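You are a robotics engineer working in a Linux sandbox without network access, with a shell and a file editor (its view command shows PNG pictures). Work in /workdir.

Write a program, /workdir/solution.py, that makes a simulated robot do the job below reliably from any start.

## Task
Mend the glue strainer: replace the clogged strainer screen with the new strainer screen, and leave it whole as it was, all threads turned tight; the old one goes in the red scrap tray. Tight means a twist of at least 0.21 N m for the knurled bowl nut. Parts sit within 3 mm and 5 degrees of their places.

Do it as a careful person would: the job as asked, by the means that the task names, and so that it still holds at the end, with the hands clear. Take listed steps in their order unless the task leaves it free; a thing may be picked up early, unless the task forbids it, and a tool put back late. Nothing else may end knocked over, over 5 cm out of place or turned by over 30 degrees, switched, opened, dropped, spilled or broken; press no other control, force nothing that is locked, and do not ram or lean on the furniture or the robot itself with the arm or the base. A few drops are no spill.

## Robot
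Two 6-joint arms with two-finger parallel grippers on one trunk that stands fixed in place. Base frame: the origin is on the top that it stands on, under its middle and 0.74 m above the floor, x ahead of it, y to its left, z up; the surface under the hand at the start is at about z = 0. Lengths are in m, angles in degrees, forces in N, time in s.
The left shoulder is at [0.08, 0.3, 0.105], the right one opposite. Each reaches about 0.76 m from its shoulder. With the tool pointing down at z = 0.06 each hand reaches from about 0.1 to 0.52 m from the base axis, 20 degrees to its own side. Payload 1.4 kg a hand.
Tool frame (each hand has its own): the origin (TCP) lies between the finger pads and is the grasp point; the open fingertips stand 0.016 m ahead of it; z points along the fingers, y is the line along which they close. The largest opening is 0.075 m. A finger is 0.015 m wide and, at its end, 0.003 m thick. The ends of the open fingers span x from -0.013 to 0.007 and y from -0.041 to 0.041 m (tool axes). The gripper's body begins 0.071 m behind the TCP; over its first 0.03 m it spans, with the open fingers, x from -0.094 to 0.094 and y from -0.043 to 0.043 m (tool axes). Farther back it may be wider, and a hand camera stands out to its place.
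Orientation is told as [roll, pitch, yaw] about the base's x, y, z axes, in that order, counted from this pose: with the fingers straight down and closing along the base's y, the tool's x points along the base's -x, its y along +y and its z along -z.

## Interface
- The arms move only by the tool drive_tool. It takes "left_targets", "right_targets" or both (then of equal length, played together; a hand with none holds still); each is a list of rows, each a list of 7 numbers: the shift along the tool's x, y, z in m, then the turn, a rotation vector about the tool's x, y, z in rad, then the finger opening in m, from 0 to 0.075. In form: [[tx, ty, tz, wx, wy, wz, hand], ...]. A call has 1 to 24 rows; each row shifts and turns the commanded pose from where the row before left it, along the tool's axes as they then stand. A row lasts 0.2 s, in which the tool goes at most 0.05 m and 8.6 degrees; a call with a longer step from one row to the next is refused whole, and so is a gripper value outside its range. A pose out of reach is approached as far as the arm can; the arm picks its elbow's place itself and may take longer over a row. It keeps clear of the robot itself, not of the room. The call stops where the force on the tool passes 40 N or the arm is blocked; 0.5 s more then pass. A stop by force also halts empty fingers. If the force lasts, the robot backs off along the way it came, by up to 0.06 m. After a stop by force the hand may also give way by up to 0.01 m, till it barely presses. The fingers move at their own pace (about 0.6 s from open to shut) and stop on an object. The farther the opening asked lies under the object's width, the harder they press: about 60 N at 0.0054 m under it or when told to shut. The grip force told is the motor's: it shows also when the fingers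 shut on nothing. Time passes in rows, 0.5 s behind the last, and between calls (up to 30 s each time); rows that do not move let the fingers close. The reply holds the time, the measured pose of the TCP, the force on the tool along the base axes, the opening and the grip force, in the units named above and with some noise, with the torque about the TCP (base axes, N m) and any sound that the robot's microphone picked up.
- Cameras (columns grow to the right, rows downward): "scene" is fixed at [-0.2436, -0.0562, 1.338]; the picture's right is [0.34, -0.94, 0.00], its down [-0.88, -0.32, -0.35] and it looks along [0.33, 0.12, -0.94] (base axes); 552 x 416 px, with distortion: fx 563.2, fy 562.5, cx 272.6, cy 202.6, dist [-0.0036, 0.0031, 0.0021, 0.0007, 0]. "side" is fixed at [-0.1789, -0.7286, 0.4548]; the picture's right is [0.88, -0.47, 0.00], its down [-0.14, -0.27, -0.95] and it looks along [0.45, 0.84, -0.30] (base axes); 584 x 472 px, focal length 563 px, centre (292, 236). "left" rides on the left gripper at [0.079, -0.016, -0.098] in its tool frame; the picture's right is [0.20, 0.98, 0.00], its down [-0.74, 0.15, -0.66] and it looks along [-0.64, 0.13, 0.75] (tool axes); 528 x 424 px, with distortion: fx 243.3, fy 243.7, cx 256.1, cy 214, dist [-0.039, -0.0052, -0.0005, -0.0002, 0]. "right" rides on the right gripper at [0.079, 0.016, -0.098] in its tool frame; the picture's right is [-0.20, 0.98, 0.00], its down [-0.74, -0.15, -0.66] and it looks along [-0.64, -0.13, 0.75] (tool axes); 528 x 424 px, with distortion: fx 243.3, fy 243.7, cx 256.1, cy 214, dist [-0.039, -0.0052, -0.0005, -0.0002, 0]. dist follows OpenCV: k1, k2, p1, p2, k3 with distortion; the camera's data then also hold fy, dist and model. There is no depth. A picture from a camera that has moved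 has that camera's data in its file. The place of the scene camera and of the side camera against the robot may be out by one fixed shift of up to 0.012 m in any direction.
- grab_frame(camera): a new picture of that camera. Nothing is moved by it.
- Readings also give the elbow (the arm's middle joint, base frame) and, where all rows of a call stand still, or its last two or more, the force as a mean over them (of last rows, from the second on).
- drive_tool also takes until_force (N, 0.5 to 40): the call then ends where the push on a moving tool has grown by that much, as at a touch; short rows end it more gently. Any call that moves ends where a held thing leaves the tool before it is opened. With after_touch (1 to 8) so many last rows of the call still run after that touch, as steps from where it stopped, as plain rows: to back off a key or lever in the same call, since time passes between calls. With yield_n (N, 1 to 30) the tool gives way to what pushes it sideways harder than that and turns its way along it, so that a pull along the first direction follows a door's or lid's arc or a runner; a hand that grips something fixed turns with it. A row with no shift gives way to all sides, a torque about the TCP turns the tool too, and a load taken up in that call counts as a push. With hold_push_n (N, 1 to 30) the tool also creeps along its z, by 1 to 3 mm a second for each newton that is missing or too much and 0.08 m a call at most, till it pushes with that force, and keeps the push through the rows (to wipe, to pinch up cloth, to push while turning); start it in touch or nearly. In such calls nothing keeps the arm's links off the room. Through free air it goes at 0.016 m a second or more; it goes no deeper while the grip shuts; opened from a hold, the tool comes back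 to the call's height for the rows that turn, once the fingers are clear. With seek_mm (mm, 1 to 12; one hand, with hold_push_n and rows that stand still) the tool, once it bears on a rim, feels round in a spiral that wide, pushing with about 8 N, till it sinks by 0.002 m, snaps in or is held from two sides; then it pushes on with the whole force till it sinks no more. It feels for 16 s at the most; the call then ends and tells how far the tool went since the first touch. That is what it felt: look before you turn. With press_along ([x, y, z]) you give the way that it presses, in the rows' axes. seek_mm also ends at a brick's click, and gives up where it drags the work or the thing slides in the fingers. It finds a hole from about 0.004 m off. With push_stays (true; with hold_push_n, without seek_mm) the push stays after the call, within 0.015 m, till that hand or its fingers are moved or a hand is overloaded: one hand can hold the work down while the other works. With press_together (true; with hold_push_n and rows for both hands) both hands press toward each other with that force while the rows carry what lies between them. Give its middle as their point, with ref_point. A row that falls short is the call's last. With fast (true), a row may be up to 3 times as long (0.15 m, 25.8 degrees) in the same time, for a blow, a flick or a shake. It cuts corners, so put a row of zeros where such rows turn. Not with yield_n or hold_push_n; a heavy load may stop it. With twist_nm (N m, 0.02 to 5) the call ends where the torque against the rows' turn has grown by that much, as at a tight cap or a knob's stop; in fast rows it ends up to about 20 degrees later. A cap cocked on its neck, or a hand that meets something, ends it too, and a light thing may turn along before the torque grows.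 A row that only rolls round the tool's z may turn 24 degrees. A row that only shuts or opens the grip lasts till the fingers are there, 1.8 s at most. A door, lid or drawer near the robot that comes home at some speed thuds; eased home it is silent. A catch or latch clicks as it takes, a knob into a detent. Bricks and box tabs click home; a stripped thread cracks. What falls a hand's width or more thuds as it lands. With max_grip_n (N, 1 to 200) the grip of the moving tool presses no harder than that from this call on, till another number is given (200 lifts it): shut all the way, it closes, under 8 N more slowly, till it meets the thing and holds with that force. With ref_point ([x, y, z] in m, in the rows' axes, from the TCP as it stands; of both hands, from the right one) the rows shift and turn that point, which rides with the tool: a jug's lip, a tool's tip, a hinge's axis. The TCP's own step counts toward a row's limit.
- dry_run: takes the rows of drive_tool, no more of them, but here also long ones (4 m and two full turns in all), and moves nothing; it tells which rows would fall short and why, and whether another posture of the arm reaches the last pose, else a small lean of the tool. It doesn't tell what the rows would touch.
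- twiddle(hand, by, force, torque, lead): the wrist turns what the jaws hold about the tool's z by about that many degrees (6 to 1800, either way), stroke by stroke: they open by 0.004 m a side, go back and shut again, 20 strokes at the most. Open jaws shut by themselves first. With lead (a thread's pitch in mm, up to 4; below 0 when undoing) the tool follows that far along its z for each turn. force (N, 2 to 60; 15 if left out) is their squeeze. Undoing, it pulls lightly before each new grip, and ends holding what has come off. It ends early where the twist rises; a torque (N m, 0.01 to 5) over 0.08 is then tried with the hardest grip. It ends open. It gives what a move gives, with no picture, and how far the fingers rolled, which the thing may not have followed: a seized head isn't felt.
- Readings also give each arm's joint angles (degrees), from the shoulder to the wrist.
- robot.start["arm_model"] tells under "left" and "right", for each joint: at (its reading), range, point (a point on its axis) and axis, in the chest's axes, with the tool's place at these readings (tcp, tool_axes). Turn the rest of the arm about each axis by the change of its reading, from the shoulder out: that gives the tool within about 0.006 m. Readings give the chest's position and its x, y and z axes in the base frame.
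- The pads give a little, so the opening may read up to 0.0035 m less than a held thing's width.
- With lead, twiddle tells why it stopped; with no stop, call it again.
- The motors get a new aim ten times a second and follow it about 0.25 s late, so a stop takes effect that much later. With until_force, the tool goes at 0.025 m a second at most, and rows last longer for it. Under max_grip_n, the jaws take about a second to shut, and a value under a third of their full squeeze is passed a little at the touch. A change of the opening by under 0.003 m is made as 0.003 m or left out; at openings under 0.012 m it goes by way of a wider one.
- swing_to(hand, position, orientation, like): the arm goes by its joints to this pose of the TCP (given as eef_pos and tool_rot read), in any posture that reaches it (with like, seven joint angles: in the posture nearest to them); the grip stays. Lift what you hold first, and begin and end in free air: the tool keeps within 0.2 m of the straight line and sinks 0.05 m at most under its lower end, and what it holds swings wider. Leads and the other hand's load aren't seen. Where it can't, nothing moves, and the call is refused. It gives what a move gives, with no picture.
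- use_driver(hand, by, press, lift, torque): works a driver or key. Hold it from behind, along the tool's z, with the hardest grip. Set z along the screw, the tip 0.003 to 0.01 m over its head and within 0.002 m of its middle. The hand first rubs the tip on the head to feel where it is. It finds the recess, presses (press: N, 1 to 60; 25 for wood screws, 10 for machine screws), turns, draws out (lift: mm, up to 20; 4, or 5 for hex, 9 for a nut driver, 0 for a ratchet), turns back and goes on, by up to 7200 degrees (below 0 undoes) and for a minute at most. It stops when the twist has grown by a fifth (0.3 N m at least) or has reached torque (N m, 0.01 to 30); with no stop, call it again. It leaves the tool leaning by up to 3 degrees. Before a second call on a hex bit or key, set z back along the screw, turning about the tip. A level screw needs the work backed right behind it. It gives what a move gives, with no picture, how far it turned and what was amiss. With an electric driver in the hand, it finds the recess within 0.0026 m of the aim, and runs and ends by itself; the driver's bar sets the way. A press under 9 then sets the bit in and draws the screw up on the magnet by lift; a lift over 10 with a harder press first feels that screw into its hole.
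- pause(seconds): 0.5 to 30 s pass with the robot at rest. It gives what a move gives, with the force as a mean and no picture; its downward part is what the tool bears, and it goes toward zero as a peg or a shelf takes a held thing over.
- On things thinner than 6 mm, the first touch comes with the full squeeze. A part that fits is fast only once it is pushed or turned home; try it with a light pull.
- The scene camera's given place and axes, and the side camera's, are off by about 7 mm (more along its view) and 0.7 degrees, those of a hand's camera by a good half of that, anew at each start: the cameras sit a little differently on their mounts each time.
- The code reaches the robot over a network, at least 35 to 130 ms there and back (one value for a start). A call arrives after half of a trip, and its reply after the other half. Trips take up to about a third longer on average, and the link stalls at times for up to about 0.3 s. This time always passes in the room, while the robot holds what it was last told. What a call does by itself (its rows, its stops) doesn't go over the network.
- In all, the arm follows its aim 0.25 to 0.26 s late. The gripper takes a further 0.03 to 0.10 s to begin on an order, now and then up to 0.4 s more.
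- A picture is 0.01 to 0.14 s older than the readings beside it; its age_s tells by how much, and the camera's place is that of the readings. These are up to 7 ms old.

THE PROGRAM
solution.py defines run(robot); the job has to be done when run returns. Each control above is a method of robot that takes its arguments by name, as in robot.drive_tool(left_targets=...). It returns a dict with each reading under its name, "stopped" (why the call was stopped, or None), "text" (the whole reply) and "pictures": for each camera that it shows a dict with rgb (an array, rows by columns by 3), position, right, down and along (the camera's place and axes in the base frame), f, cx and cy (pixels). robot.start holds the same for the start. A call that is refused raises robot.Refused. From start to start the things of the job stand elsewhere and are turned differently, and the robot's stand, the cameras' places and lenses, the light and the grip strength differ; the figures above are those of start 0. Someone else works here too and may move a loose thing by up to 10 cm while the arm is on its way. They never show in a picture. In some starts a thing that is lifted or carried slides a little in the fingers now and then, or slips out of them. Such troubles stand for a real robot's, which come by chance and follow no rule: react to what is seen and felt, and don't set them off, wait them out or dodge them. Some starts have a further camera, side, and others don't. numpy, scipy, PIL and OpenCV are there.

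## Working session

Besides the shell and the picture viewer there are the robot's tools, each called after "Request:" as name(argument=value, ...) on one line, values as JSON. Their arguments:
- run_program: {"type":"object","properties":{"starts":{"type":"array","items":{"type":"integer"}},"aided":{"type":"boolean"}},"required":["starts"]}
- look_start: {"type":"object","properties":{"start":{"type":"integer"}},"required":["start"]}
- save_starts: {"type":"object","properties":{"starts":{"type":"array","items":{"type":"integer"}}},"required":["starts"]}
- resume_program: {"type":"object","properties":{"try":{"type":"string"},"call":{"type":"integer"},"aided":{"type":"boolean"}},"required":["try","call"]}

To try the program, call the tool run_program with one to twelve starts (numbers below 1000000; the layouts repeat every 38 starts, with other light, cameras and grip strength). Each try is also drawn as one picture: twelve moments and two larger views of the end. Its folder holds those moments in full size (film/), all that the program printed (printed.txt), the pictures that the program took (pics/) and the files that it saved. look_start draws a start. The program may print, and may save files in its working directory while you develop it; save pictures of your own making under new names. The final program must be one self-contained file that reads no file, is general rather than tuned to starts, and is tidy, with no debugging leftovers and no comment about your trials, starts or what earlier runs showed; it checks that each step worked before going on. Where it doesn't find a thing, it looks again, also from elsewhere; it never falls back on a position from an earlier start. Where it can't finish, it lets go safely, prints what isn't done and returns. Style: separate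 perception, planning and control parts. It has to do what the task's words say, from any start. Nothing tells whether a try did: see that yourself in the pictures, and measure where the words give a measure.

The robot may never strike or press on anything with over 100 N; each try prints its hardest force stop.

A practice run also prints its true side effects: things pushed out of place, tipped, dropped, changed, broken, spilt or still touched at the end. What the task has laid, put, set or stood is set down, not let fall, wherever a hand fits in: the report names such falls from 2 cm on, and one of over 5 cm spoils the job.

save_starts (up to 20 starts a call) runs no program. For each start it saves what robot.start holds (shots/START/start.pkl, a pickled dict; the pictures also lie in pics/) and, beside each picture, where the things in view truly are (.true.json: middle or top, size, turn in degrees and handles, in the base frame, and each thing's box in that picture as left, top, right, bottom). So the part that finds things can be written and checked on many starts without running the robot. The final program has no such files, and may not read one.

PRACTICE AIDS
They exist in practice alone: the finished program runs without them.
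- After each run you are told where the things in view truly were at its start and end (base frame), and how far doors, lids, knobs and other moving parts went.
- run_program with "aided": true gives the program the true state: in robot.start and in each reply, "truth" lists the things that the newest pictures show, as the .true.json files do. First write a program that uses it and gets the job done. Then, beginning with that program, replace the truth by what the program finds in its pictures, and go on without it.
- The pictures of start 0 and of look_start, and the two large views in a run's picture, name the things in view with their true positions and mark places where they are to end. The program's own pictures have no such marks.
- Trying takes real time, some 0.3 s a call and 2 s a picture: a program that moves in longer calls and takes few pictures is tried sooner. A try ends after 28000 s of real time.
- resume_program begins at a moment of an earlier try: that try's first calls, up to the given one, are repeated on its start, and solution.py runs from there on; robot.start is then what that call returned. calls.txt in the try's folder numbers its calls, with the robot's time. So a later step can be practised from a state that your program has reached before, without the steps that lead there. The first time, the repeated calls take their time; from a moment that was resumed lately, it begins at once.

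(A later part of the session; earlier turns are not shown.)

```bash
cd /workdir && cat src/23_finding.py src/30_planning.py
```

```text
# ---- finding things

@dataclass
class Sighting:
    thing: object       # tilted as it was seen, if it is a part
    frame: np.ndarray
    colour: float       # how well the colours agree, up to about 1
    in_sight: float     # share of the outline that could be seen
    matched: float      # share of that which lies on an edge

    def merit(self):
        return self.colour + self.matched * np.sqrt(self.in_sight)


def grid(x_range, y_range, pitch, yaws=(0.0,)):
    """Upright poses on the top."""
    axes = np.arange(*x_range, pitch), np.arange(*y_range, pitch), yaws
    return level_pose(*(values.ravel() for values in np.meshgrid(*axes)))


def grid_round(frame, reach, pitch, yaws=(0.0,)):
    x, y, _ = place_of(frame)
    reach = (np.ceil(reach / pitch) * pitch) * np.array([-1, 1.001])
    return grid(x + reach, y + reach, pitch, yaw_of(frame) + np.asarray(yaws))


def batched(score, frames, size=2000):
    return np.concatenate([score(some) for some in np.array_split(frames, len(frames) // size + 1)])


def edge_merits(view, looks, blur, frames):
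    return likeness(view, looks.outline(eyes_in(frames, view)).moved(frames), blur)


def peaks(frames, merit, count, marks, apart):
    """The poses with most merit that put the marks some way apart."""
    marks, best = carry(frames, marks), []
    while len(best) < count and np.isfinite(merit.max()):
        best.append(merit.argmax())
        merit = np.where(np.linalg.norm(marks - marks[best[-1]], axis=-1).max(1) < apart, -np.inf, merit)
    return frames[best]


def best_frames(view, looks, frames, count):
    """The poses, some way apart, at which a thing best fits the picture."""
    colours = batched(partial(looks.colour, view), frames, 5000)
    chosen = np.argsort(-colours)[:6000 if len(frames) > 20000 else None]
    merit = colours[chosen] + batched(partial(edge_merits, view, looks, 1.5), frames[chosen])
    return peaks(frames[chosen], merit, count, np.zeros((1, 3)), 5 * MM)


def in_view(view, thing, frames, hiders):
    middles = carry(frames, looks_of(thing).middle[None])[..., 0, :]
    return view.shows(middles) & ~blocked(view.eye(), middles, hiders)


def sight(view, thing, frames, hiders=(), count=3):
    """The best Sighting of a thing at about one of the poses."""
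    looks, lean = looks_of(thing), 0.3 * DEG + view.height_doubt / 0.2
    spread = [5 * MM, 5 * MM, 0.5 * MM + view.height_doubt, lean, lean, 5 * DEG]
    frames = frames[in_view(view, thing, frames, hiders)]
    sightings = [Sighting(thing, None, 0, 0, 0)]
    for frame in best_frames(view, looks, frames, count) if len(frames) else []:
        fit = fit_outline(view, looks.outline, frame, spread, (5, 3, 2, 2)[not view.height_doubt:], hiders)
        sightings.append(Sighting(thing, fit.frame, looks.colour(view, fit.frame), fit.in_sight, fit.matched))
    best = max(sightings, key=Sighting.merit)
    LOG('sight', thing=thing.name, n=len(frames), best=best)
    return best


def sight_in_hand(view, part, expected, grip_point):
    """The Sighting of a held part, which may have slid and tipped between the fingers. All in the tool frame."""
    looks, about_grip = looks_of(part), pose(grip_point)
    ends = carry(part.shape(), np.outer([0, part.height], UP))
    lever = np.eye(6)
    lever[:3, 3:] = np.cross(np.eye(3), place_of(expected) - grip_point).T
    spread = lever @ np.diag(np.square([1.5 * MM, 0.4 * MM, 1.2 * MM, 0.7 * DEG, 1.5 * DEG, 0.1 * DEG])) @ lever.T

    def surprise(frames):
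        moved = np.linalg.norm(carry(frames, ends) - carry(expected, ends), axis=-1).max(-1)
        return 0.12 * ramp(moved, 1 * MM, 6 * MM) + 1.5 * moved

    fits = [fit_outline(view, looks.outline, expected, spread, (5, 3, 2, 2))]
    depth = part.top() - carry(inverse(expected), grip_point[None])[0, 2]
    slides = pose(np.mgrid[-6:6.1:1, 0:1, -depth / MM - 8:8.1:1].reshape(3, -1).T * MM)
    tips = about_grip @ pose(axes=turn(np.outer(np.arange(-21, 22, 3) * DEG, [0, 1, 0]))) @ inverse(about_grip)
    frames = (tips[:, None] @ fits[0].frame @ slides).reshape(-1, 4, 4)
    merit = batched(partial(edge_merits, view, looks, 1.0), frames) - surprise(frames)
    fits += [fit_outline(view, looks.outline, frame, spread, (2, 2, 2))
             for frame in peaks(frames, merit, 6, ends, 1.5 * MM)]
    fit = max(fits, key=lambda fit: fit.matched - surprise(fit.frame))
    return Sighting(part, fit.frame, looks.colour(view, fit.frame), fit.in_sight, fit.matched)


def camera_error(view, chains, hiders):
    """The motion that puts a fixed camera right, from where it shows the robot's own feet."""
    eye = pose(view.eye())
    outline = robot_feet_outline(view.eye(), chains).behind(hiders, view.eye()).moved(inverse(eye))
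    turns = np.mgrid[-3:3:0.1, -3:3:0.1, 0:1].reshape(3, -1).T * DEG @ view.frame[:3, :3].T
    frames = eye @ pose(axes=turn(turns))
    merit = likeness(view, outline.moved(frames), 1.5) - 0.02 * (np.linalg.norm(turns, axis=1) / DEG) ** 2
    fit = fit_outline(view, lambda _: outline, frames[merit.argmax()], [8 * MM] * 3 + [0.5 * DEG] * 3, (4, 3, 2))
    return eye @ inverse(fit.frame) if fit.matched > 0.5 and fit.in_sight > 0.2 else np.eye(4)


class Scene:
    """Where the things of the job are, as far as is known."""
    # where to search for a thing: range of x, range of y, step, turns
    SEARCH = {LEAFLET: ((0.16, 0.52), (-0.4, 0.4), 0.008, np.arange(-39, 40, 3) * DEG),
              STRAINER: ((0.04, 0.36), (-0.3, 0.3), 0.005, np.arange(-18, 19, 6) * DEG),
              TRAY: ((-0.02, 0.44), (-0.52, 0.52), 0.008, np.arange(0, 180, 10) * DEG)}
    SHOVE = 0.115       # how far someone else may have moved a thing

    def __init__(self):
        self.stack, self.new_screen = strainer_parts()      # the stack is what sits on the stud
        self.unseated = {}      # the heights of parts on the stud that may not be down on their seats
        self.frames = {}        # of all else that stands somewhere
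        self.fallen = set()     # parts that may rest any way up

    def frame(self, thing):
        if thing in self.stack:
            return raised(self.frames[STRAINER], self.unseated.get(thing, thing.seat))
        return self.frames[thing]

    def solids(self, without=()):
        things = list(self.frames) + (self.stack if STRAINER in self.frames and STRAINER not in without else [])
        return MAST + [solid.moved(self.frame(thing)) for thing in things if thing not in without
                       for solid in thing.body]

    def remove(self, thing):
        self.frames.pop(thing, None)
        self.unseated.pop(thing, None)
        if thing in self.stack:
            self.stack.remove(thing)

    def lose(self, part):
        self.remove(part)
        self.fallen.add(part)

    def knows(self, thing):
        return thing in self.stack or thing in self.frames

    def in_tray(self, part):
        if part not in self.frames:
            return False
        local = place_of(inverse(self.frames[TRAY]) @ self.frames[part])
        return bool((np.abs(local[:2]) < np.subtract(TRAY_HALF, 0.01)).all())

    def guesses(self, thing):
        """The ways in which a thing may rest."""
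        if thing not in self.fallen:
            return [thing]
        return [thing.tilted(tilt) for tilt in (STANDING, LYING, FLIPPED, -LYING)[:4 if thing.one_way else 2]]

    def search_area(self, thing):
        if not isinstance(thing, Part):
            return self.SEARCH[thing]
        steps = (0.006, np.arange(0, 180, 15) * DEG) if thing.lies() else (0.004, [0.0])
        return (-0.08, 0.55), (-0.6, 0.6), *steps

    def free(self, view, thing, frames):
        """Those of the poses at which nothing else stands."""
        if thing is LEAFLET:
            return frames
        gaps = [solid.distance(place_of(frames) + 12 * MM * UP) for solid in self.solids([thing]) + view.robot]
        return frames[np.min(gaps, 0) > (4 * MM if isinstance(thing, Part) else 0.03)]

    def hiders(self, view, thing):
        return self.solids([thing]) + view.robot if isinstance(thing, Part) else []

    def hides(self, view, thing):
        """Whether a picture cannot show a thing where it is taken to be."""
        return not in_view(view, thing, self.frames[thing], self.hiders(view, thing))

    def sightings(self, view, thing, frames_for, count=3):
        """The best Sighting for each way in which the thing may rest, the best of all first."""
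        hiders = self.hiders(view, thing)
        return sorted((sight(view, guess, frames_for(guess), hiders, count) for guess in self.guesses(thing)),
                      key=Sighting.merit, reverse=True)

    def sightings_anywhere(self, view, thing):
        return self.sightings(view, thing, lambda guess: self.free(view, thing, grid(*self.search_area(guess))), 5)

    def believe(self, thing, sighting, merit):
        if sighting.merit() < merit:
            return False
        x, y, z = place_of(sighting.frame)
        self.frames[thing] = level_pose(x, y, yaw_of(sighting.frame), np.clip(z, -4 * MM, 7 * MM))
        if thing in self.fallen:
            thing.tilt = sighting.thing.tilt
        return True

    def search(self, views, thing):
        """Look for a thing all over the top. Returns whether one of the pictures shows it."""
        best = max((self.sightings_anywhere(view, thing)[0] for view in views), key=Sighting.merit)
        return self.believe(thing, best, 1.25 if isinstance(thing, Part) else 0.85)

    def track(self, view, thing):
        """Look for a thing where it was, and else where someone may have put it. Returns whether it shows."""
        was = self.frames[thing]

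        def near(guess):
            yaws = np.arange(-4, 5, 4) * DEG
            if isinstance(guess, Part):
                yaws = 2 * yaws if guess.lies() and thing.lies() else self.search_area(guess)[3]
            frames = grid_round(was, 12 * MM, 2 * MM, yaws)
            return np.concatenate([raised(frames, height * view.height_doubt) for height in (-1.5, 0, 1.5)])

        def far(guess):
            return self.free(view, thing, grid_round(was, self.SHOVE, *self.search_area(guess)[2:]))

        there = self.sightings(view, thing, near)[0]
        if self.believe(thing, there, 1.1):
            return True
        elsewhere = self.sightings(view, thing, far)[0]
        return self.believe(thing, elsewhere, max(1.25, there.merit() + 0.3)) or self.believe(thing, there, 0.8)

    def pin_strainer(self, view):
        """Fix the strainer's pose from all that a fixed camera shows of it."""
        fit = fit_outline(view, lambda eye: strainer_outline(eye, self.stack), self.frames[STRAINER],
                          [5 * MM, 5 * MM, 0.5 * MM, 0.3 * DEG, 0.3 * DEG, 3 * DEG], (2, 2, 2), view.robot)
        frame = fit.frame if fit.matched > 0.5 else self.frames[STRAINER]
        self.frames[STRAINER] = level_pose(*frame[:2, 3], yaw_of(frame))

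    def height_on_stud(self, view, part):
        """How high a part sits on the stud above the others, or None if the picture does not show it there."""
        strainer, part = self.frames[STRAINER], part.tilted(STANDING)
        hiders = [solid.moved(strainer) for solid in STRAINER.body if solid is not STUD]
        sighting = sight(view, part, raised(strainer, np.arange(part.seat, part.entry + 3 * MM, 2 * MM)), hiders)
        if sighting.frame is None:
            return None
        x, y, z = place_of(inverse(strainer) @ sighting.frame)
        LOG('onstud', part=part.name, xyz=np.array([x, y, z - part.seat]) / MM, matched=sighting.matched, colour=sighting.colour, in_sight=sighting.in_sight)
        return max(z, part.seat) if sighting.matched > 0.5 and np.hypot(x, y) < 6 * MM else None
# ======================================================================================
# Planning
# ======================================================================================

GRIP_POINT = np.array([0, 0, 0.011])    # the place in the tool frame that goes on a part's axis
JOINT_MARGIN, STRETCHED = 2.5 * DEG, 20 * DEG     # the latter is an angle of the elbow
FLOOR, MARGIN = 0.06, 0.03      # on its way, a hand keeps the margin to things and to a floor over the top
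ENOUGH, AMPLE = 3 * MM, 20 * MM     # room to work in
PITCHES = np.arange(-50, 51, 5) * DEG
STUD_PITCHES = (-1 * DEG, 36 * DEG)     # between these the hand's camera sees the stud below
HEADINGS = np.arange(-130, 131, 10) * DEG       # from the way in which the arm reaches out


def tool_axes(heading, pitch):
    """Fingers down, leaning by `pitch` toward `heading` and closing level across it."""
    heading, pitch = np.broadcast_arrays(heading, pitch)
    return turn(heading[..., None] * UP) @ turn(pitch[..., None] * [0, -1, 0]) @ FINGERS_DOWN


def grip_of(part, pitch):
    """The pose of a part's frame in the tool frame when it is gripped with this lean."""
    axes = tool_axes(0.0, pitch)
    if part.lies():
        point = carry(part.shape(), np.outer([part.reach + 8.5 * MM], UP))[0]
    else:
        point = (part.reach + (FINGER_TIP - GRIP_POINT[2]) * np.cos(pitch) + 7 * MM * abs(np.sin(pitch))) * UP
    return inverse(pose(point - axes @ GRIP_POINT, axes))


def pitch_of(in_hand):
    """The hand's lean when it holds a part's frame level."""
    return np.arctan2(in_hand[2, 0], -in_hand[2, 2])


def tip_height(in_hand):
    """How high the fingertips are in a held part's frame."""
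    return carry(inverse(in_hand), np.outer([FINGER_TIP], UP))[0, 2]


def is_firm(part, in_hand):
    """Whether a held part has not slid far toward the fingertips."""
    slid = tip_height(in_hand) - tip_height(grip_of(part, pitch_of(in_hand)))
    return slid < (part.height - part.reach) / 2


def retilted(part, in_hand, tilt):
    """The pose of a held part's frame in the tool frame, if the part is to be put down with another tilt."""
    return in_hand @ part.shape() @ inverse(part.tilted(tilt).shape())


def righter_tilts(part, in_hand):
    """The tilts, nearer to standing, with which the hand can put down the part that it holds."""
    tilts = [STANDING] if part.lies() else [LYING, -LYING] if part.tilt == FLIPPED else []
    return [tilt for tilt in tilts if abs(pitch_of(retilted(part, in_hand, tilt))) < PITCHES[-1] + 4 * DEG]


def ways_to_grip(part, frame, bearing):
    """The headings from which a part can be gripped, each with the tilt that it has as seen that way."""
    if not part.lies():
        return [(part.tilt, bearing + HEADINGS)]
    ends = yaw_of(frame) + np.array([0, np.pi])
    return [(part.tilt, ends[:1 if part.one_way else 2]), (-part.tilt, ends[1 if part.one_way else 0:])]


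def tool_for(place, heading, in_hand):
    """Tool poses that hold a part with its frame at `place`."""
    return level_pose(place[..., 0], place[..., 1], heading, place[..., 2]) @ inverse(in_hand)


class Space:
    """Where one arm is free to be, with a given opening and load, among given solids."""

    def __init__(self, model, solids, opening, load=np.empty((0, 4))):
        self.model, self.chain, self.solids = model, model.body, solids
        own = hand_spheres(model.side, opening)
        self.hand, self.bulk = np.vstack([own, load]), np.flatnonzero(own[:, 2] < -15 * MM)
        self.radii = np.r_[self.hand[:, 3], 0.045, 0.042, 0.045, 0.045, 0.045, 0.055]

    def slack(self, q):
        """How far the joints are from their ends."""
        read = self.model.read_joints(np.nan_to_num(q))
        return np.minimum(read - self.chain.low, self.chain.high - read).min(-1) - JOINT_MARGIN

    def solve(self, tools, seed=None):
        """Joint angles for true tool poses; NaN where a joint would be near its end."""
        q = self.chain.solve(tools, seed)
        q[self.slack(q) < 0] = np.nan
        return q

    def gaps(self, q):
        """Clearance of postures (n, 6) to the floor, the arm itself and each solid: (n, 2 + solids)."""
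        tool, points, _ = self.chain.skeleton(q)
        elbow, wrist = points[:, 2], points[:, 3]
        arm = [points[:, 4], wrist] + [elbow + (wrist - elbow) * u + 0.025 * UP for u in (0.75, 0.5, 0.25)]
        centres = np.concatenate([carry(tool, self.hand[:, :3]), np.stack(arm + [elbow], 1)], 1)
        hand, own = centres[:, :len(self.hand)], []
        for start, end, radius in [(points[:, 0] * [1, 1, 0], points[:, 0], 0.048),
                                   (points[:, 0], points[:, 1], 0.048), (points[:, 1], elbow, 0.038)]:
            span, offsets = (end - start)[:, None], hand - start[:, None]
            along = np.clip((offsets * span).sum(-1) / (span ** 2).sum(-1), 0, 1)
            own.append(np.linalg.norm(offsets - along[..., None] * span, axis=-1) - radius - self.hand[:, 3])
        columns = [(centres[..., 2] - self.radii).min(1) - FLOOR, np.min(own, (0, 2))]
        columns += [(solid.distance(centres) - self.radii).min(1) for solid in self.solids]
        return np.stack(columns, 1)

    def room(self, tools):
        """The least room along each run of tool poses (..., m, 4, 4), with the fingers free to touch the top.

        Joints near their ends count as little room, a pose out of reach as -1.
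        """
        q = self.solve(tools).reshape((-1,) + tools.shape[-3:-2] + (6,))
        reachable = np.isfinite(q).all((1, 2))
        result = np.full(len(q), -1.0)
        if reachable.any():
            q, bulk = q[reachable].reshape(-1, 6), self.hand[self.bulk]
            over_top = (carry(self.chain.forward(q), bulk[:, :3])[..., 2] - bulk[:, 3]).min(1)
            stretch = q[:, 2] - STRETCHED
            gaps = [self.gaps(q)[:, 1:].min(1), 2 * over_top, ENOUGH + 0.2 * self.slack(q), ENOUGH + 0.05 * stretch]
            result[reachable] = np.min(gaps, 0).reshape(reachable.sum(), -1).min(1)
        return result.reshape(tools.shape[:-3])

    def is_free(self, start, end, margin):
        """Whether the straight way between two postures keeps the margin, or what its ends keep."""
        u = np.linspace(0, 1, int(np.abs(end - start).max() / (2 * DEG)) + 3)[:, None]
        gaps = self.gaps(start + (end - start) * u)
        first, last = np.minimum(gaps[0], margin), np.minimum(gaps[-1], margin)
        needed = np.minimum(first + (margin - first) * u, last + (margin - last) * (1 - u))
        return bool((gaps >= needed - 1.5 * MM).all())

    def stations(self, start, end, margin, count, random):
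        """Free postures above and between two postures, to travel by."""
        u = random.choice([0.0, 1.0, 0.25, 0.5, 0.75], (count, 1), p=[0.3, 0.3, 0.1, 0.2, 0.1])
        steps = random.normal(size=(count, 6)) * [0.08, 0.08, 0.08, 0.1, 0.1, 0.6]
        steps[:, 2] = np.abs(steps[:, 2])
        steps *= random.uniform(0.2, 1.2, (count, 1))
        q = start + (end - start) * u
        tools = nudge(self.chain.forward(q), steps)
        outward = np.cross(unit(place_of(tools) - [*self.chain.base, 0]), UP)
        tools = nudge(tools, np.c_[np.zeros((count, 3)), outward * steps[:, 2:3] * 3])
        q = self.solve(tools, q)
        q = q[np.isfinite(q).all(1)]
        return q[self.gaps(q).min(1) >= margin] if len(q) else q

    def search(self, nodes, margin, neighbours):
        """The shortest free way from nodes[0] to nodes[1] over the others, or None."""
        lengths = np.linalg.norm((nodes[:, None] - nodes) * [1.2, 1, 1, 0.7, 0.7, 0.4], axis=-1)
        near = lengths.argsort(1).argsort(1) <= neighbours
        lengths = np.where(near | near.T, lengths + 0.05, 0)
        checked = set()
        for _ in range(400):
            cost, before = dijkstra(lengths, indices=1, return_predecessors=True)
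            if np.isinf(cost[0]):
                return None
            path = [0]
            while path[-1] != 1:
                path.append(before[path[-1]])
            for a, b in set(zip(path, path[1:])) - checked:
                if self.is_free(nodes[a], nodes[b], margin):
                    checked.add((a, b))
                else:
                    lengths[a, b] = lengths[b, a] = 0
            if checked.issuperset(zip(path, path[1:])):
                return nodes[path]
        return None

    def route(self, start, end, margin):
        """Postures that lead from start to end with the margin kept, or None."""
        if self.is_free(start, end, margin):
            return np.array([start, end])
        random = np.random.default_rng(0)
        for count, neighbours in ((200, 20), (800, 12), (1500, 30)):
            stations = self.stations(start, end, margin, count, random)
            path = self.search(np.vstack([start, end, stations]), margin, neighbours)
            if path is not None:
                return self.search(np.vstack([start, end, path[1:-1]]), margin, len(path))
        return None


def opening_for(part, play=10 * MM):
    return min(2 * (part.radius + play), FULL_OPENING)


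def hover_height(on_stud):
    """The height of a held part's frame before it goes down, or after it has come up."""
    return STUD_TOP + 12 * MM if on_stud else FLOOR + MARGIN


def clear_height(part, in_hand):
    """How far the open hand rises from its grip on a part till it is clear of the part and the floor."""
    return max(FLOOR + MARGIN, part.top() + 0.025) - tip_height(in_hand)


def upright_runs(places, headings, in_hand, top):
    """Tool poses (..., 3) that take a held part from places straight up to the height `top`."""
    rises = np.multiply.outer(top - places[..., 2], [0, 0.35, 1])
    return tool_for(places[..., None, :] + rises[..., None] * UP, headings[..., None], in_hand)


def best_headings(space, places, in_hand, top, headings):
    """For each place (n, 3), that of its headings (n, m) with most room to work there, and that room."""
    room = space.room(upright_runs(places[:, None], headings, in_hand, top))
    askew = wrap(headings - space.chain.bearing(places)[:, None])
    best = np.arange(len(places)), (np.minimum(room, MARGIN) - 0.2 * np.clip(room, ENOUGH, AMPLE) * askew ** 2).argmax(1)
    return headings[best], room[best]


def parking_place(space, part, in_hand, goal, next_foot):
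    """Where a held part can wait: (place, heading), clear of all else and handy for the arm that takes it on.

    A part that lies is put across the way in which the arm reaches out: then the hand can lean to either end.
    """
    places = place_of(grid((0.10, 0.44), (-0.44, 0.44), 0.015))
    away, onward = (np.linalg.norm(places[:, :2] - foot, axis=1) for foot in (space.chain.base, next_foot))
    gaps = np.min([solid.distance(places + height * UP) for solid in space.solids for height in (0.01, 0.06)], 0)
    gaps -= np.hypot(part.radius, part.height / 2 * part.lies())
    merit = (np.minimum(gaps, 0.07 if part.tilt == STANDING else 0.12) - 0.08 * np.linalg.norm(places - goal, axis=1)
             - np.maximum(onward - 0.39, 0) - np.maximum(0.19 - onward, 0))
    merit[(away < 0.19) | (away > 0.43) | (gaps < 0.015)] = -np.inf
    order = np.argsort(-merit)[:np.isfinite(merit).sum()]
    turns = np.array([-100, -80, 80, 100]) * DEG if part.lies() else HEADINGS[1::3]
    for some in np.array_split(order, len(order) // 200 + 1) if len(order) else []:
        headings = space.chain.bearing(places[some])[:, None] + turns
        headings, room = best_headings(space, places[some], in_hand, hover_height(False), headings)
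        best = (merit[some] + 3 * np.minimum(room, MARGIN)).argmax()
        if room[best] > 2 * ENOUGH:
            return places[some[best]], headings[best]
    return None


def stroke_headings(space, stud, nut, in_hand, middle):
    """The range of headings round `middle` in which the hand can turn the nut."""
    angles = middle + np.arange(-36, 37) * 5 * DEG
    runs = upright_runs(stud + nut.seat * UP, angles, in_hand, nut.seat + THREAD_PITCH * THREAD_TURNS + 4 * MM)
    q = space.solve(runs)
    free = np.isfinite(q).all((1, 2)) & (space.gaps(np.nan_to_num(q[:, 0]))[:, 1:].min(1) > 15 * MM)
    low, high = (int(np.argmin(np.r_[side, False])) for side in (free[35::-1], free[37:]))
    while low + high > 36:
        low, high = (low - 1, high) if low > high else (low, high - 1)
    return angles[36 - low], angles[36 + high]


def viewpoints(space, points, margin, hiders=(), count=6000):
    """Postures in which the hand's camera sees the points clear of the fingers."""
    random = np.random.default_rng(0)
    places = np.c_[points[0, :2] + random.normal(0, 0.07, (count, 2)), random.uniform(0.11, 0.27, count)]
    headings = space.chain.bearing(places) + random.uniform(-100, 100, count) * DEG
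    tools = pose(places, tool_axes(headings, random.uniform(0, 35, count) * DEG))
    cameras = tools @ space.model.true_mount()
    local = carry(inverse(cameras), points)
    right, down = local[..., 0] / local[..., 2], local[..., 1] / local[..., 2]
    framed = ((local[..., 2] > 0) & (np.abs(right) < 0.6) & (down > -0.72) & (down < -0.1)).all(1)
    chosen = [i for i in np.flatnonzero(framed)[:1000] if not blocked(place_of(cameras[i]), points, hiders).any()]
    q = space.solve(tools[chosen]) if chosen else np.empty((0, 6))
    q = q[np.isfinite(q).all(1)]
    gaps = space.gaps(q) if len(q) else np.empty((0, 3))
    return q[(gaps[:, :2].min(1) > MARGIN) & (gaps[:, 2:].min(1) > margin)]


def resting_posture(space):
    """A posture high up and out to the arm's own side."""
    bearings = np.arange(30, 91, 10) * DEG * np.sign(space.chain.base[1])
    places = np.c_[space.chain.base + 0.24 * np.c_[np.cos(bearings), np.sin(bearings)], 0 * bearings + 0.18]
    q = space.chain.solve(pose(places, tool_axes(bearings, 20 * DEG)))
    room = np.minimum(space.gaps(q)[:, 2:].min(1), 0.09)
    return q[(room - 0.01 * np.abs(np.abs(bearings) - 60 * DEG)).argmax()]
```

```bash
cd /workdir && cat src/40_control.py; sed -n 1,380p src/50_task.py
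```

```text
# ======================================================================================
# Control
# ======================================================================================

ROWS_PER_CALL = 24
MOST_LEAD = np.repeat([8 * MM, 2.5 * DEG], 3)      # a tool that lags by more is held back by something


class Arm:
    """Moves one arm. Poses given and returned are true ones, as far as its model knows."""

    def __init__(self, robot, side):
        self.robot, self.side, self.model = robot, side, ArmModel(robot.start, side)
        self.chain = self.model.chain
        self.take_reading(robot.start)
        self.aim = self.chain.forward(self.read)    # the commanded pose, as the motors see it
        self.lead = np.zeros(6)                     # the nudge by which the command has to lead here
        self.jaws = FULL_OPENING                    # the commanded opening
        self.load, self.in_hand = None, None        # the held part and its pose in the tool frame
        self.at_rest = self.read                    # its posture while the other arm works

    def value(self, name):
        return np.array(self.reading[f"{self.side}_{name}"])

    def opening(self):
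        return float(self.value("opening"))

    def take_reading(self, reading):
        self.reading, self.read = reading, np.array(reading[f"{self.side}_joint angles"])[Chain.JOINTS] * DEG
        axes = Rotation.from_euler("xyz", self.value("tool_rot"), degrees=True).as_matrix()
        self.take_pose(pose(self.value("eef_pos"), axes @ FINGERS_DOWN))

    def wake(self, reading):
        """Take over an arm that was left to itself, and has sunk a little."""
        self.take_reading(reading)
        self.aim = self.chain.forward(self.read)

    def take_pose(self, read_pose):
        q = self.chain.solve(read_pose, self.read)
        self.read = q if np.isfinite(q).all() else self.read

    def joints(self):
        return self.model.true_joints(self.read)

    def tool(self):
        return self.model.body.forward(self.joints())

    def load_frame(self):
        return self.tool() @ self.in_hand

    def holds(self, part):
        return abs(self.opening() - 2 * part.radius) < 4.5 * MM

    def aims_for(self, tools):
        """What the motors have to read for the tool to be truly at these poses."""
        q = self.model.body.solve(tools, self.joints())
        if not np.isfinite(q).all():
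            raise Trouble("a pose is out of reach")
        return self.chain.forward(self.model.read_joints(q))

    def rows_to(self, aims):
        """Rows, none too long, that lead through the aims; with each, where it ends once it is rounded."""
        here = self.aim
        for aim in aims:
            whole = step_between(here, aim)
            count = int(max(np.linalg.norm(whole[:3]) / 0.045, np.linalg.norm(whole[3:]) / (8.4 * DEG))) + 1
            for goal in nudge(here, np.outer(np.arange(1, count + 1) / count, whole)):
                change = inverse(here) @ goal
                step = np.round(np.r_[place_of(change), turn_vector(change[:3, :3])], 4)
                here = here @ pose(step[:3], turn(step[3:]))
                yield [*step.tolist(), self.jaws], here

    def send(self, aims, **options):
        """Send the motors through the aims. Returns why they did not go all the way, or None."""
        rows, ends = zip(*self.rows_to(aims))
        for first in range(0, len(rows), ROWS_PER_CALL):
            call = slice(first, first + ROWS_PER_CALL)
            try:
                self.take_reading(self.robot.drive_tool(**{f"{self.side}_targets": list(rows[call])}, **options))
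            except self.robot.Refused as refusal:
                return str(refusal)
            hindrance = self.reading["stopped"] or next((key for key in self.reading if "out of reach" in key), None)
            self.aim = ends[call][-1]
            if hindrance:
                self.aim, self.lead = self.chain.forward(self.read), np.zeros(6)
                return hindrance
        return None

    def drive(self, aims, **options):
        hindrance = self.send(aims, **options)
        if hindrance:
            raise Trouble(f"the {self.side} arm was held up: {hindrance}")

    def follow(self, postures):
        """Travel through free air along a route of joint angles."""
        fine = np.vstack([np.linspace(a, b, 60) for a, b in zip(postures, postures[1:])])
        aims = self.chain.forward(self.model.read_joints(fine))
        steps = step_between(aims[:-1], aims[1:])
        rows = np.max([np.linalg.norm(steps[:, :3], axis=1) / 0.025,
                       np.linalg.norm(steps[:, 3:], axis=1) / (6 * DEG),
                       np.abs(np.diff(fine, axis=0)).max(1) / (7 * DEG)], 0)
        clock = np.r_[0, np.cumsum(rows)]
        ticks = np.r_[np.linspace(0, clock[-1], int(clock[-1]) + 2)[1:], clock[-1]]
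        q = np.stack([np.interp(ticks, clock, angles) for angles in fine.T], 1)
        self.lead = np.zeros(6)
        self.drive(self.chain.forward(self.model.read_joints(q)))

    def slide(self, tool, pace=0.012):
        """Go straight to a pose, by at most `pace` a row."""
        step = step_between(self.aim, nudge(self.aims_for(tool), self.lead))
        count = int(max(np.linalg.norm(step[:3]) / pace, np.linalg.norm(step[3:]) / (6 * DEG))) + 1
        self.drive(nudge(self.aim, np.outer(np.r_[1:count + 1, count] / count, step)))

    def close_in(self, tool, pace=0.006):
        """Slide to a pose, making up for how far the soft joints now lag."""
        self.lead = np.clip(step_between(self.chain.forward(self.read), self.aim), -MOST_LEAD, MOST_LEAD)
        self.slide(tool, pace)

    def sweep(self, tools, **options):
        """Go through poses, one a row. Returns why the arm stopped early, or None."""
        return self.send(nudge(self.aims_for(tools), self.lead), **options)

    def settle(self, tool, within=0.8 * MM, tries=3):
        for _ in range(tries):
            miss = step_between(self.tool(), tool)
            if np.linalg.norm(miss[:3]) < within and np.linalg.norm(miss[3:]) < 0.6 * DEG:
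                return
            self.close_in(tool)

    def twist(self, angle):
        """Turn the command about the upright. Returns the torque that the hand then feels about it."""
        self.drive([nudge(self.aim, [0, 0, 0, 0, 0, angle])] * 3)
        return self.value("torque")[2]

    def set_jaws(self, opening, force=None):
        self.jaws = round(float(min(opening, FULL_OPENING)), 4)
        self.drive([self.aim], **({"max_grip_n": force} if force else {}))


class Cameras:
    """Takes pictures and says truly from where."""

    def __init__(self, robot, arms):
        self.robot, self.arms, self.errors = robot, arms, {}
        self.fixed_names = [name for name in ("scene", "side") if name in robot.start["pictures"]]

    def robot_solids(self, viewer=None):
        return [solid for arm in self.arms
                for solid in arm_capsules(arm.model.body, arm.joints(), arm is not viewer) + [foot_plate(arm.chain)]]

    def fixed(self, name, picture=None):
        """A fixed camera's picture, without the arms."""
        view = View(picture or self.robot.grab_frame(camera=name)["pictures"][name])
        arms = [arm_capsules(arm.model.body, arm.joints()) for arm in self.arms]
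        if name not in self.errors:
            self.errors[name] = camera_error(view, [arm.chain for arm in self.arms], sum(arms, MAST[1:]))
        view.frame, view.robot = self.errors[name] @ view.given, self.robot_solids()
        for _, *links in arms:
            for link in links:
                view.leave_out(replace(link, pad=0.7 * link.pad).corners())
        return view

    def bare(self, arm):
        view = View(self.robot.grab_frame(camera=arm.side)["pictures"][arm.side])
        arm.take_pose(view.given @ inverse(arm.model.mount))
        return view

    def hand(self, arm):
        """A hand's picture, without the fingers."""
        view = self.bare(arm)
        view.frame = arm.model.true_mount()
        for corners in finger_corners(arm.side, arm.opening()):
            view.leave_out(corners[[2, 3, 4, 5, 6]])
            view.leave_out(corners[[0, 1, 2, 6]])
        view.frame, view.height_doubt, view.robot = arm.model.camera(arm.read), 2.5 * MM, self.robot_solids(arm)
        return view
# ======================================================================================
# Task
# ======================================================================================

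ASIDE, SCRAP, STUD_SEAT = "aside", "into the tray", "onto the stud"
MOST_STAGES, MOST_SETBACKS = 100, 10
PRESS = 5 * MM          # how far the command goes beyond a seat; the soft joints make a few newtons of it
TRIAL_SHIFTS = np.array([(0, 0), (-2, 0), (2, 0), (0, 2), (0, -2), (-4, 0), (4, 0)]) * MM    # along and across the hand
TWIST_STOP, TWIST_PROOF = 0.35, 0.40        # N m; well over what the nut needs, since the joints' friction shows in them


@dataclass
class Grip:
    """A way to take a part."""
    arm: Arm
    tilt: float
    in_hand: np.ndarray
    heading: float
    opening: float
    room: float


class Job:
    def __init__(self, robot):
        self.robot, self.scene = robot, Scene()
        self.arms = [Arm(robot, side) for side in SIDES]    # the one nearer the strainer comes first, once known
        self.cameras = Cameras(robot, self.arms)
        self.at_work = None         # the arm that is not resting
        self.way_back = None        # the pose straight above its hand while that is down among things
        self.calibrated = []
        self.old_screen, *kept = self.scene.stack
        self.wanted, self.nut = [self.scene.new_screen] + kept, kept[-1]
        self.turns_out = 0.0        # how far the nut has been turned off its seat
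        self.tight = False          # whether it has been tightened anew
        self.setbacks = 0           # since a part last reached its goal; they make it try other grips
        self.random = np.random.default_rng(0)

    # ---- getting about

    def stud(self):
        return place_of(self.scene.frames[STRAINER])

    def other(self, arm):
        return self.arms[1 - self.arms.index(arm)]

    def nearest_arm(self, place):
        return min(self.arms, key=lambda arm: np.linalg.norm(place[:2] - arm.chain.base))

    def space(self, arm, opening, without=(), load=np.empty((0, 4))):
        """Where the arm is free to be while the other one rests."""
        other = self.other(arm)
        solids = arm_capsules(other.model.body, other.at_rest) + [foot_plate(each.chain) for each in self.arms]
        return Space(arm.model, self.scene.solids(without) + solids, opening, load)

    def free_space(self, arm):
        if arm.load is None:
            return self.space(arm, arm.opening())
        return self.space(arm, arm.opening(), load=part_spheres(arm.load, arm.in_hand))

    def travel(self, arm, goal):
        """Go round everything to a posture or a tool pose."""
        space = self.free_space(arm)
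        goal = space.chain.solve(goal) if goal.ndim == 2 else goal
        if not np.isfinite(goal).all():
            raise Trouble("a pose is out of reach")
        for margin in (MARGIN, MARGIN / 2, MARGIN / 4):
            route = space.route(arm.joints(), goal, margin)
            if route is not None:
                LOG('travel', arm=arm, route=route, margin=margin)
                return arm.follow(route)
        raise Trouble("there is no free way")

    def come_over(self, arm, tool):
        self.travel(arm, tool)
        self.way_back = tool

    def back_out(self, arm, pace=0.012):
        """Go back up the way the hand came, as far as the arm reaches."""
        if self.way_back is None:
            return
        tools = nudge(arm.tool(), np.outer(np.linspace(1, 0.1, 10), step_between(arm.tool(), self.way_back)))
        space = self.free_space(arm)
        q = space.chain.solve(tools, arm.joints())
        tools = tools[np.isfinite(q).all(1) & (space.slack(q) > -2 * DEG)]
        if len(tools):
            arm.slide(tools[0], pace)
        self.way_back = None

    def rest(self, arm):
        posture = resting_posture(self.free_space(arm))
        self.travel(arm, posture)
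        arm.at_rest = posture

    def employ(self, arm):
        """Make this the arm at work, with the other one resting."""
        other = self.other(arm)
        if self.at_work is arm:
            other.wake(arm.reading)
        if self.at_work is other or place_of(other.tool())[2] < 0.15:
            self.rest(other)
            arm.wake(other.reading)
        self.at_work = arm

    # ---- looking

    def survey(self):
        """Find the things in the first pictures, and again with both arms out of the way."""
        scene, pictures, names = self.scene, self.robot.start["pictures"], self.cameras.fixed_names
        views = [[self.cameras.fixed(name, pictures[name])] for name in names]
        hands = [View(pictures[side]) for side in SIDES]
        self.search(LEAFLET, views + [hands])
        self.search(STRAINER, views)
        for arm in self.arms:
            arm.wake(self.other(arm).reading)
            self.rest(arm)
        self.at_work = self.arms[-1]
        views = [first + [self.cameras.fixed(name)] for first, name in zip(views, names)]
        for thing in (LEAFLET, STRAINER, TRAY, scene.new_screen):
            self.search(thing, views)
        if STRAINER not in scene.frames:
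            self.find(STRAINER)
        scene.pin_strainer(views[0][-1])
        for arm in self.arms:
            arm.model.anchor = scene.frames[STRAINER]
        self.arms = [self.nearest_arm(self.stud()), self.other(self.nearest_arm(self.stud()))]
        self.calibrate(self.arms[0])
        for thing in (TRAY, scene.new_screen):
            if thing not in scene.frames:
                self.find(thing)

    def search(self, thing, groups):
        """Look for a thing in one group of pictures after the other."""
        return any(self.scene.search(views, thing) for views in groups)

    def calibrate(self, arm):
        """Learn how the arm truly stands, from its camera's view of its fingers and of the strainer."""
        self.employ(arm)
        if arm in self.calibrated:
            return
        points = self.stud() + np.outer([0.0, 0.15], UP)
        tried, good = [], 0
        while good < 6:
            if len(tried) == 12:
                raise Trouble(f"the {arm.side} hand's camera does not make out the strainer")
            self.travel(arm, self.viewpoint(arm, points, MARGIN if good else 0.05, tried))
            for opening in () if tried else (FULL_OPENING, 0.045, 0.025, FULL_OPENING):
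                arm.set_jaws(opening)
                learn_fingers(arm.model, self.cameras.bare(arm), arm.opening())
            tried.append(arm.joints())
            good += learn_strainer(arm.model, self.cameras.hand(arm), arm.read, self.scene.stack)
        self.calibrated.append(arm)

    def viewpoint(self, arm, points, margin, tried=(), hiders=()):
        """A posture from which the hand sees the points: a near one, or one unlike those tried."""
        for share in (1, 0.7):
            postures = viewpoints(self.free_space(arm), points, share * margin, hiders)
            if len(postures):
                effort = np.linalg.norm(postures - arm.joints(), axis=1)
                novelty = np.linalg.norm(postures[:, None] - tried, axis=2).min(1) if tried else 0
                LOG('viewpoints', n=len(postures))
                return postures[(novelty - 0.2 * effort).argmax()]
        raise Trouble("there is no place to look from")

    def loose_things(self):
        return [thing for thing in self.scene.frames if thing is not STRAINER]

    def watch(self):
        """See from the scene camera whether someone has moved something."""
        view = self.cameras.fixed("scene")
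        for thing in self.loose_things():
            was = self.scene.frames[thing]
            self.scene.track(view, thing)
            if apart(self.scene.frames[thing], was) < 12 * MM:
                self.scene.frames[thing] = was

    def look(self, arm, at_stud=False):
        """Take a picture with the hand; learn from it how the load sits and where the stud is."""
        view = self.cameras.hand(arm)
        if arm.load is not None:
            self.check_load(arm, view)
        if at_stud:
            learn_strainer(arm.model, view, arm.read, self.scene.stack)
        LOG('look', arm=arm, view=view, job=self)
        return view

    def check_load(self, arm, view):
        if not arm.holds(arm.load):
            raise Trouble(f"the {arm.load.name} has slipped out of the fingers")
        camera, view.frame = view.frame, arm.model.true_mount()
        sighting = sight_in_hand(view, arm.load, arm.in_hand, GRIP_POINT)
        LOG('held', before=arm.in_hand, best=sighting)
        if sighting.matched > 0.5:
            arm.in_hand = sighting.frame
        view.leave_out(arm.load.body[0].moved(arm.in_hand).corners())
        view.frame = camera

    def look_down(self, arm):
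        """Bring up to date where the things round the hand are. Returns those seen, and those missed."""
        view, scene = self.look(arm), self.scene
        near = [thing for thing in self.loose_things()
                if thing is not LEAFLET and apart(scene.frames[thing], arm.tool()) < 0.2]
        seen = [thing for thing in near if scene.track(view, thing)]
        return seen, [thing for thing in near if thing not in seen and not scene.hides(view, thing)]

    def look_at(self, spot):
        """Take a picture of a spot on the top with a hand."""
        arm = self.at_work
        if arm.load is None and np.linalg.norm(spot[:2] - arm.chain.base) > 0.45:
            arm = self.nearest_arm(spot)
        if self.calibrated:
            self.calibrate(arm)
        self.employ(arm)
        margin = MARGIN if self.calibrated else 0.05
        self.travel(arm, self.viewpoint(arm, spot[None], margin, hiders=self.scene.solids(self.scene.fallen)))
        return self.look(arm)

    def height_on_stud(self, part):
        """How high a part sits on the stud, or None if it is not there."""
        arm, tried = self.arms[0], []
        self.calibrate(arm)
        for _ in range(2):
            self.travel(arm, self.viewpoint(arm, self.stud() + np.outer([0.0, 0.15], UP), MARGIN, tried))
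            tried.append(arm.joints())
            height = self.scene.height_on_stud(self.look(arm, at_stud=True), part)
            if height is not None:
                return height
        return None

    def find(self, thing):
        """Look for a thing with the hands: first where the fixed cameras see something like it, then all over."""
        scene, was = self.scene, self.at_work.tool()
        scene.remove(thing)
        self.rest(self.at_work)
        hints = [sighting for name in self.cameras.fixed_names
                 for sighting in scene.sightings_anywhere(self.cameras.fixed(name), thing) if sighting.merit() > 0.9]
        spots = grid((0.0, 0.45), (-0.5, 0.51), 0.05)
        spots = spots[np.min([solid.distance(place_of(spots)) for solid in scene.solids()], 0) > 0.02]
        spots = [hint.frame for hint in sorted(hints, key=Sighting.merit, reverse=True)] + sorted(spots, key=partial(apart, was))
        while spots:
            spot = spots.pop(0)
            with suppress(Trouble):
                if scene.search([self.look_at(place_of(spot) + 0.02 * UP)], thing) and self.confirm(thing):
                    return
                spots = [other for other in spots if apart(other, spot) > 0.08]
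            scene.remove(thing)
        raise Trouble(f"the {thing.name} is nowhere to be seen")

    def confirm(self, thing):
        """Whether a thing shows again, and at rest, when the hand looks straight at it."""
        for _ in range(5):
            was = self.scene.frames[thing]
            if not self.scene.track(self.look_at(place_of(was) + 0.02 * UP), thing):
                return False
            if apart(self.scene.frames[thing], was) < 10 * MM:
                break
        return True

    def recover(self, part):
        """Find out where and how a lost part rests."""
        height = self.height_on_stud(part)
        if height is None:
            self.find(part)
        else:
            part.tilt, self.scene.unseated[part] = STANDING, height
            self.scene.stack.append(part)
        LOG('NOTE', what=f'found {part.name} tilt {part.tilt / DEG} at {place_of(self.scene.frame(part)) * 1e3} yaw {yaw_of(self.scene.frame(part)) / DEG:.0f} true {_true(part.name)}')
        self.scene.fallen.discard(part)

    # ---- taking hold

    def goal_place(self, part, goal):
        if goal is SCRAP:
            return place_of(self.scene.frames[TRAY]) + TRAY_FLOOR * UP
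        return self.stud() + part.seat * UP

    def work_space(self, arm, part, on_stud, opening=None):
        """Where the hand is free to be while it takes a part or puts it down."""
        return self.space(arm, opening or opening_for(part), [part] + self.scene.stack * on_stud)

    def heading_at(self, arm, part, in_hand, goal):
        """The best heading for putting a part at its goal, and the room that it leaves."""
        place, on_stud = self.goal_place(part, goal)[None], goal is STUD_SEAT
        if on_stud and (part.tilt != STANDING or not STUD_PITCHES[0] - 4 * DEG < pitch_of(in_hand) < STUD_PITCHES[1] + 4 * DEG):
            return 0.0, -1.0
        headings, room = best_headings(self.work_space(arm, part, on_stud), place, in_hand, hover_height(on_stud),
                                       arm.chain.bearing(place)[:, None] + HEADINGS)
        return headings[0], room[0]

    def grips(self, part, play):
        """For each arm and lean, the grip on a part that leaves most room."""
        frame, on_stud, opening = self.scene.frame(part), part in self.scene.stack, opening_for(part, play)
        pitches = PITCHES[(PITCHES > STUD_PITCHES[0]) & (PITCHES < STUD_PITCHES[1])] if on_stud else PITCHES
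        for arm in self.arms:
            space, place = self.work_space(arm, part, on_stud, opening), place_of(frame)
            for tilt, headings in ways_to_grip(part, frame, arm.chain.bearing(place)):
                for in_hand in (grip_of(part.tilted(tilt), pitch) for pitch in pitches):
                    heading, room = best_headings(space, place[None], in_hand, hover_height(on_stud), headings[None])
                    yield Grip(arm, tilt, in_hand, heading[0], opening, room[0])

    def choose_grip(self, part, goal):
        """A grip with room to take the part; if there is one, such that it also gets the part on toward its goal."""
        def merit(grip):
            held, room = part.tilted(grip.tilt), grip.room
            onward = AMPLE if goal is ASIDE else self.heading_at(grip.arm, held, grip.in_hand, goal)[1]
            if onward < ENOUGH:
                onward = AMPLE if goal is STUD_SEAT and righter_tilts(held, grip.in_hand) else None
            worth = min(room, AMPLE) - 0.04 if onward is None else min(room, onward, AMPLE)
            return (worth - 0.02 * abs(pitch_of(grip.in_hand) - part.pitch) * (onward is None or part.tilt == STANDING)
                    - 0.008 * (grip.arm is not self.arms[0]) + self.random.normal() * min(self.setbacks, 3) * 2 * MM)

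        for play, room in ((10 * MM, 2 * ENOUGH), (6 * MM, ENOUGH), (4 * MM, -ENOUGH)):
            grips = [grip for grip in self.grips(part, play) if grip.room > room]
            if grips:
                grip = max(grips, key=merit)
                LOG('grip', part=part.name, side=grip.arm.side, room=grip.room, play=play, tilt=grip.tilt / DEG, pitch=pitch_of(grip.in_hand) / DEG, heading=wrap(grip.heading - grip.arm.chain.bearing(place_of(self.scene.frame(part)))) / DEG)
                return grip
        raise Trouble(f"there is no room to take the {part.name}")

    def take(self, part, goal):
        """Take a part off the stud or up from the top."""
        if self.setbacks and self.scene.stack and self.height_on_stud(self.scene.stack[-1]) is None:
            missing = self.scene.stack[-1]
            self.scene.lose(missing)
            raise Trouble(f"the {missing.name} is not on the stud")
        self.watch()
        grip = self.choose_grip(part, goal)
        self.calibrate(grip.arm)
        grip.arm.set_jaws(grip.opening)
        if part in self.scene.stack:
            self.take_off(grip, part)
        else:
            self.pick_up(grip, part)

    def shut_on(self, arm, part, frame):
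        """Shut the fingers on a part whose frame has this pose; they bring it to their middle."""
        arm.set_jaws(0, part.squeeze)
        if not arm.holds(part):
            raise Trouble(f"the fingers missed the {part.name}")
        tool = arm.tool()
        in_hand = inverse(tool) @ level_pose(*frame[:2, 3], yaw_of(tool) + np.pi, frame[2, 3])
        grip_point = carry(inverse(in_hand), GRIP_POINT[None])[0]
        arm.load, arm.in_hand = part, in_hand @ pose([0, grip_point[1], 0])

    def take_off(self, grip, part):
        arm, seat = grip.arm, place_of(self.scene.frame(part))
        hover = tool_for(self.stud() + hover_height(True) * UP, grip.heading, grip.in_hand)
        self.come_over(arm, raised(hover, 0.012 * (part.height < 0.03)))
        self.look(arm, at_stud=True)
        if part is self.nut:
            self.unscrew(grip)
        else:
            arm.slide(tool_for(seat + 8 * MM * UP, grip.heading, grip.in_hand))
            self.look(arm, at_stud=True)
            arm.close_in(tool_for(seat, grip.heading, grip.in_hand))
            arm.settle(tool_for(seat, grip.heading, grip.in_hand), 1.2 * MM)
            self.shut_on(arm, part, pose(seat))
        self.scene.remove(part)
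        self.way_back = hover
        self.back_out(arm, 0.008)
        self.look(arm)

    def pick_up(self, grip, part):
        arm, frames = grip.arm, self.scene.frames
        x, y, z = place_of(frames[part])
        part.tilt, frames[part] = grip.tilt, level_pose(x, y, grip.heading, z)

        def grasp(height=0.0):
            return raised(frames[part], height) @ inverse(grip.in_hand)

        def check_place(within):
            was = frames[part]
            if part in self.look_down(arm)[1]:
                self.scene.lose(part)
                raise Trouble(f"the {part.name} is not where it was")
            if apart(frames[part], was) > within:
                raise Trouble(f"the {part.name} has been moved")

        above = clear_height(part, grip.in_hand)
        self.come_over(arm, grasp(above))
        check_place(20 * MM)
```

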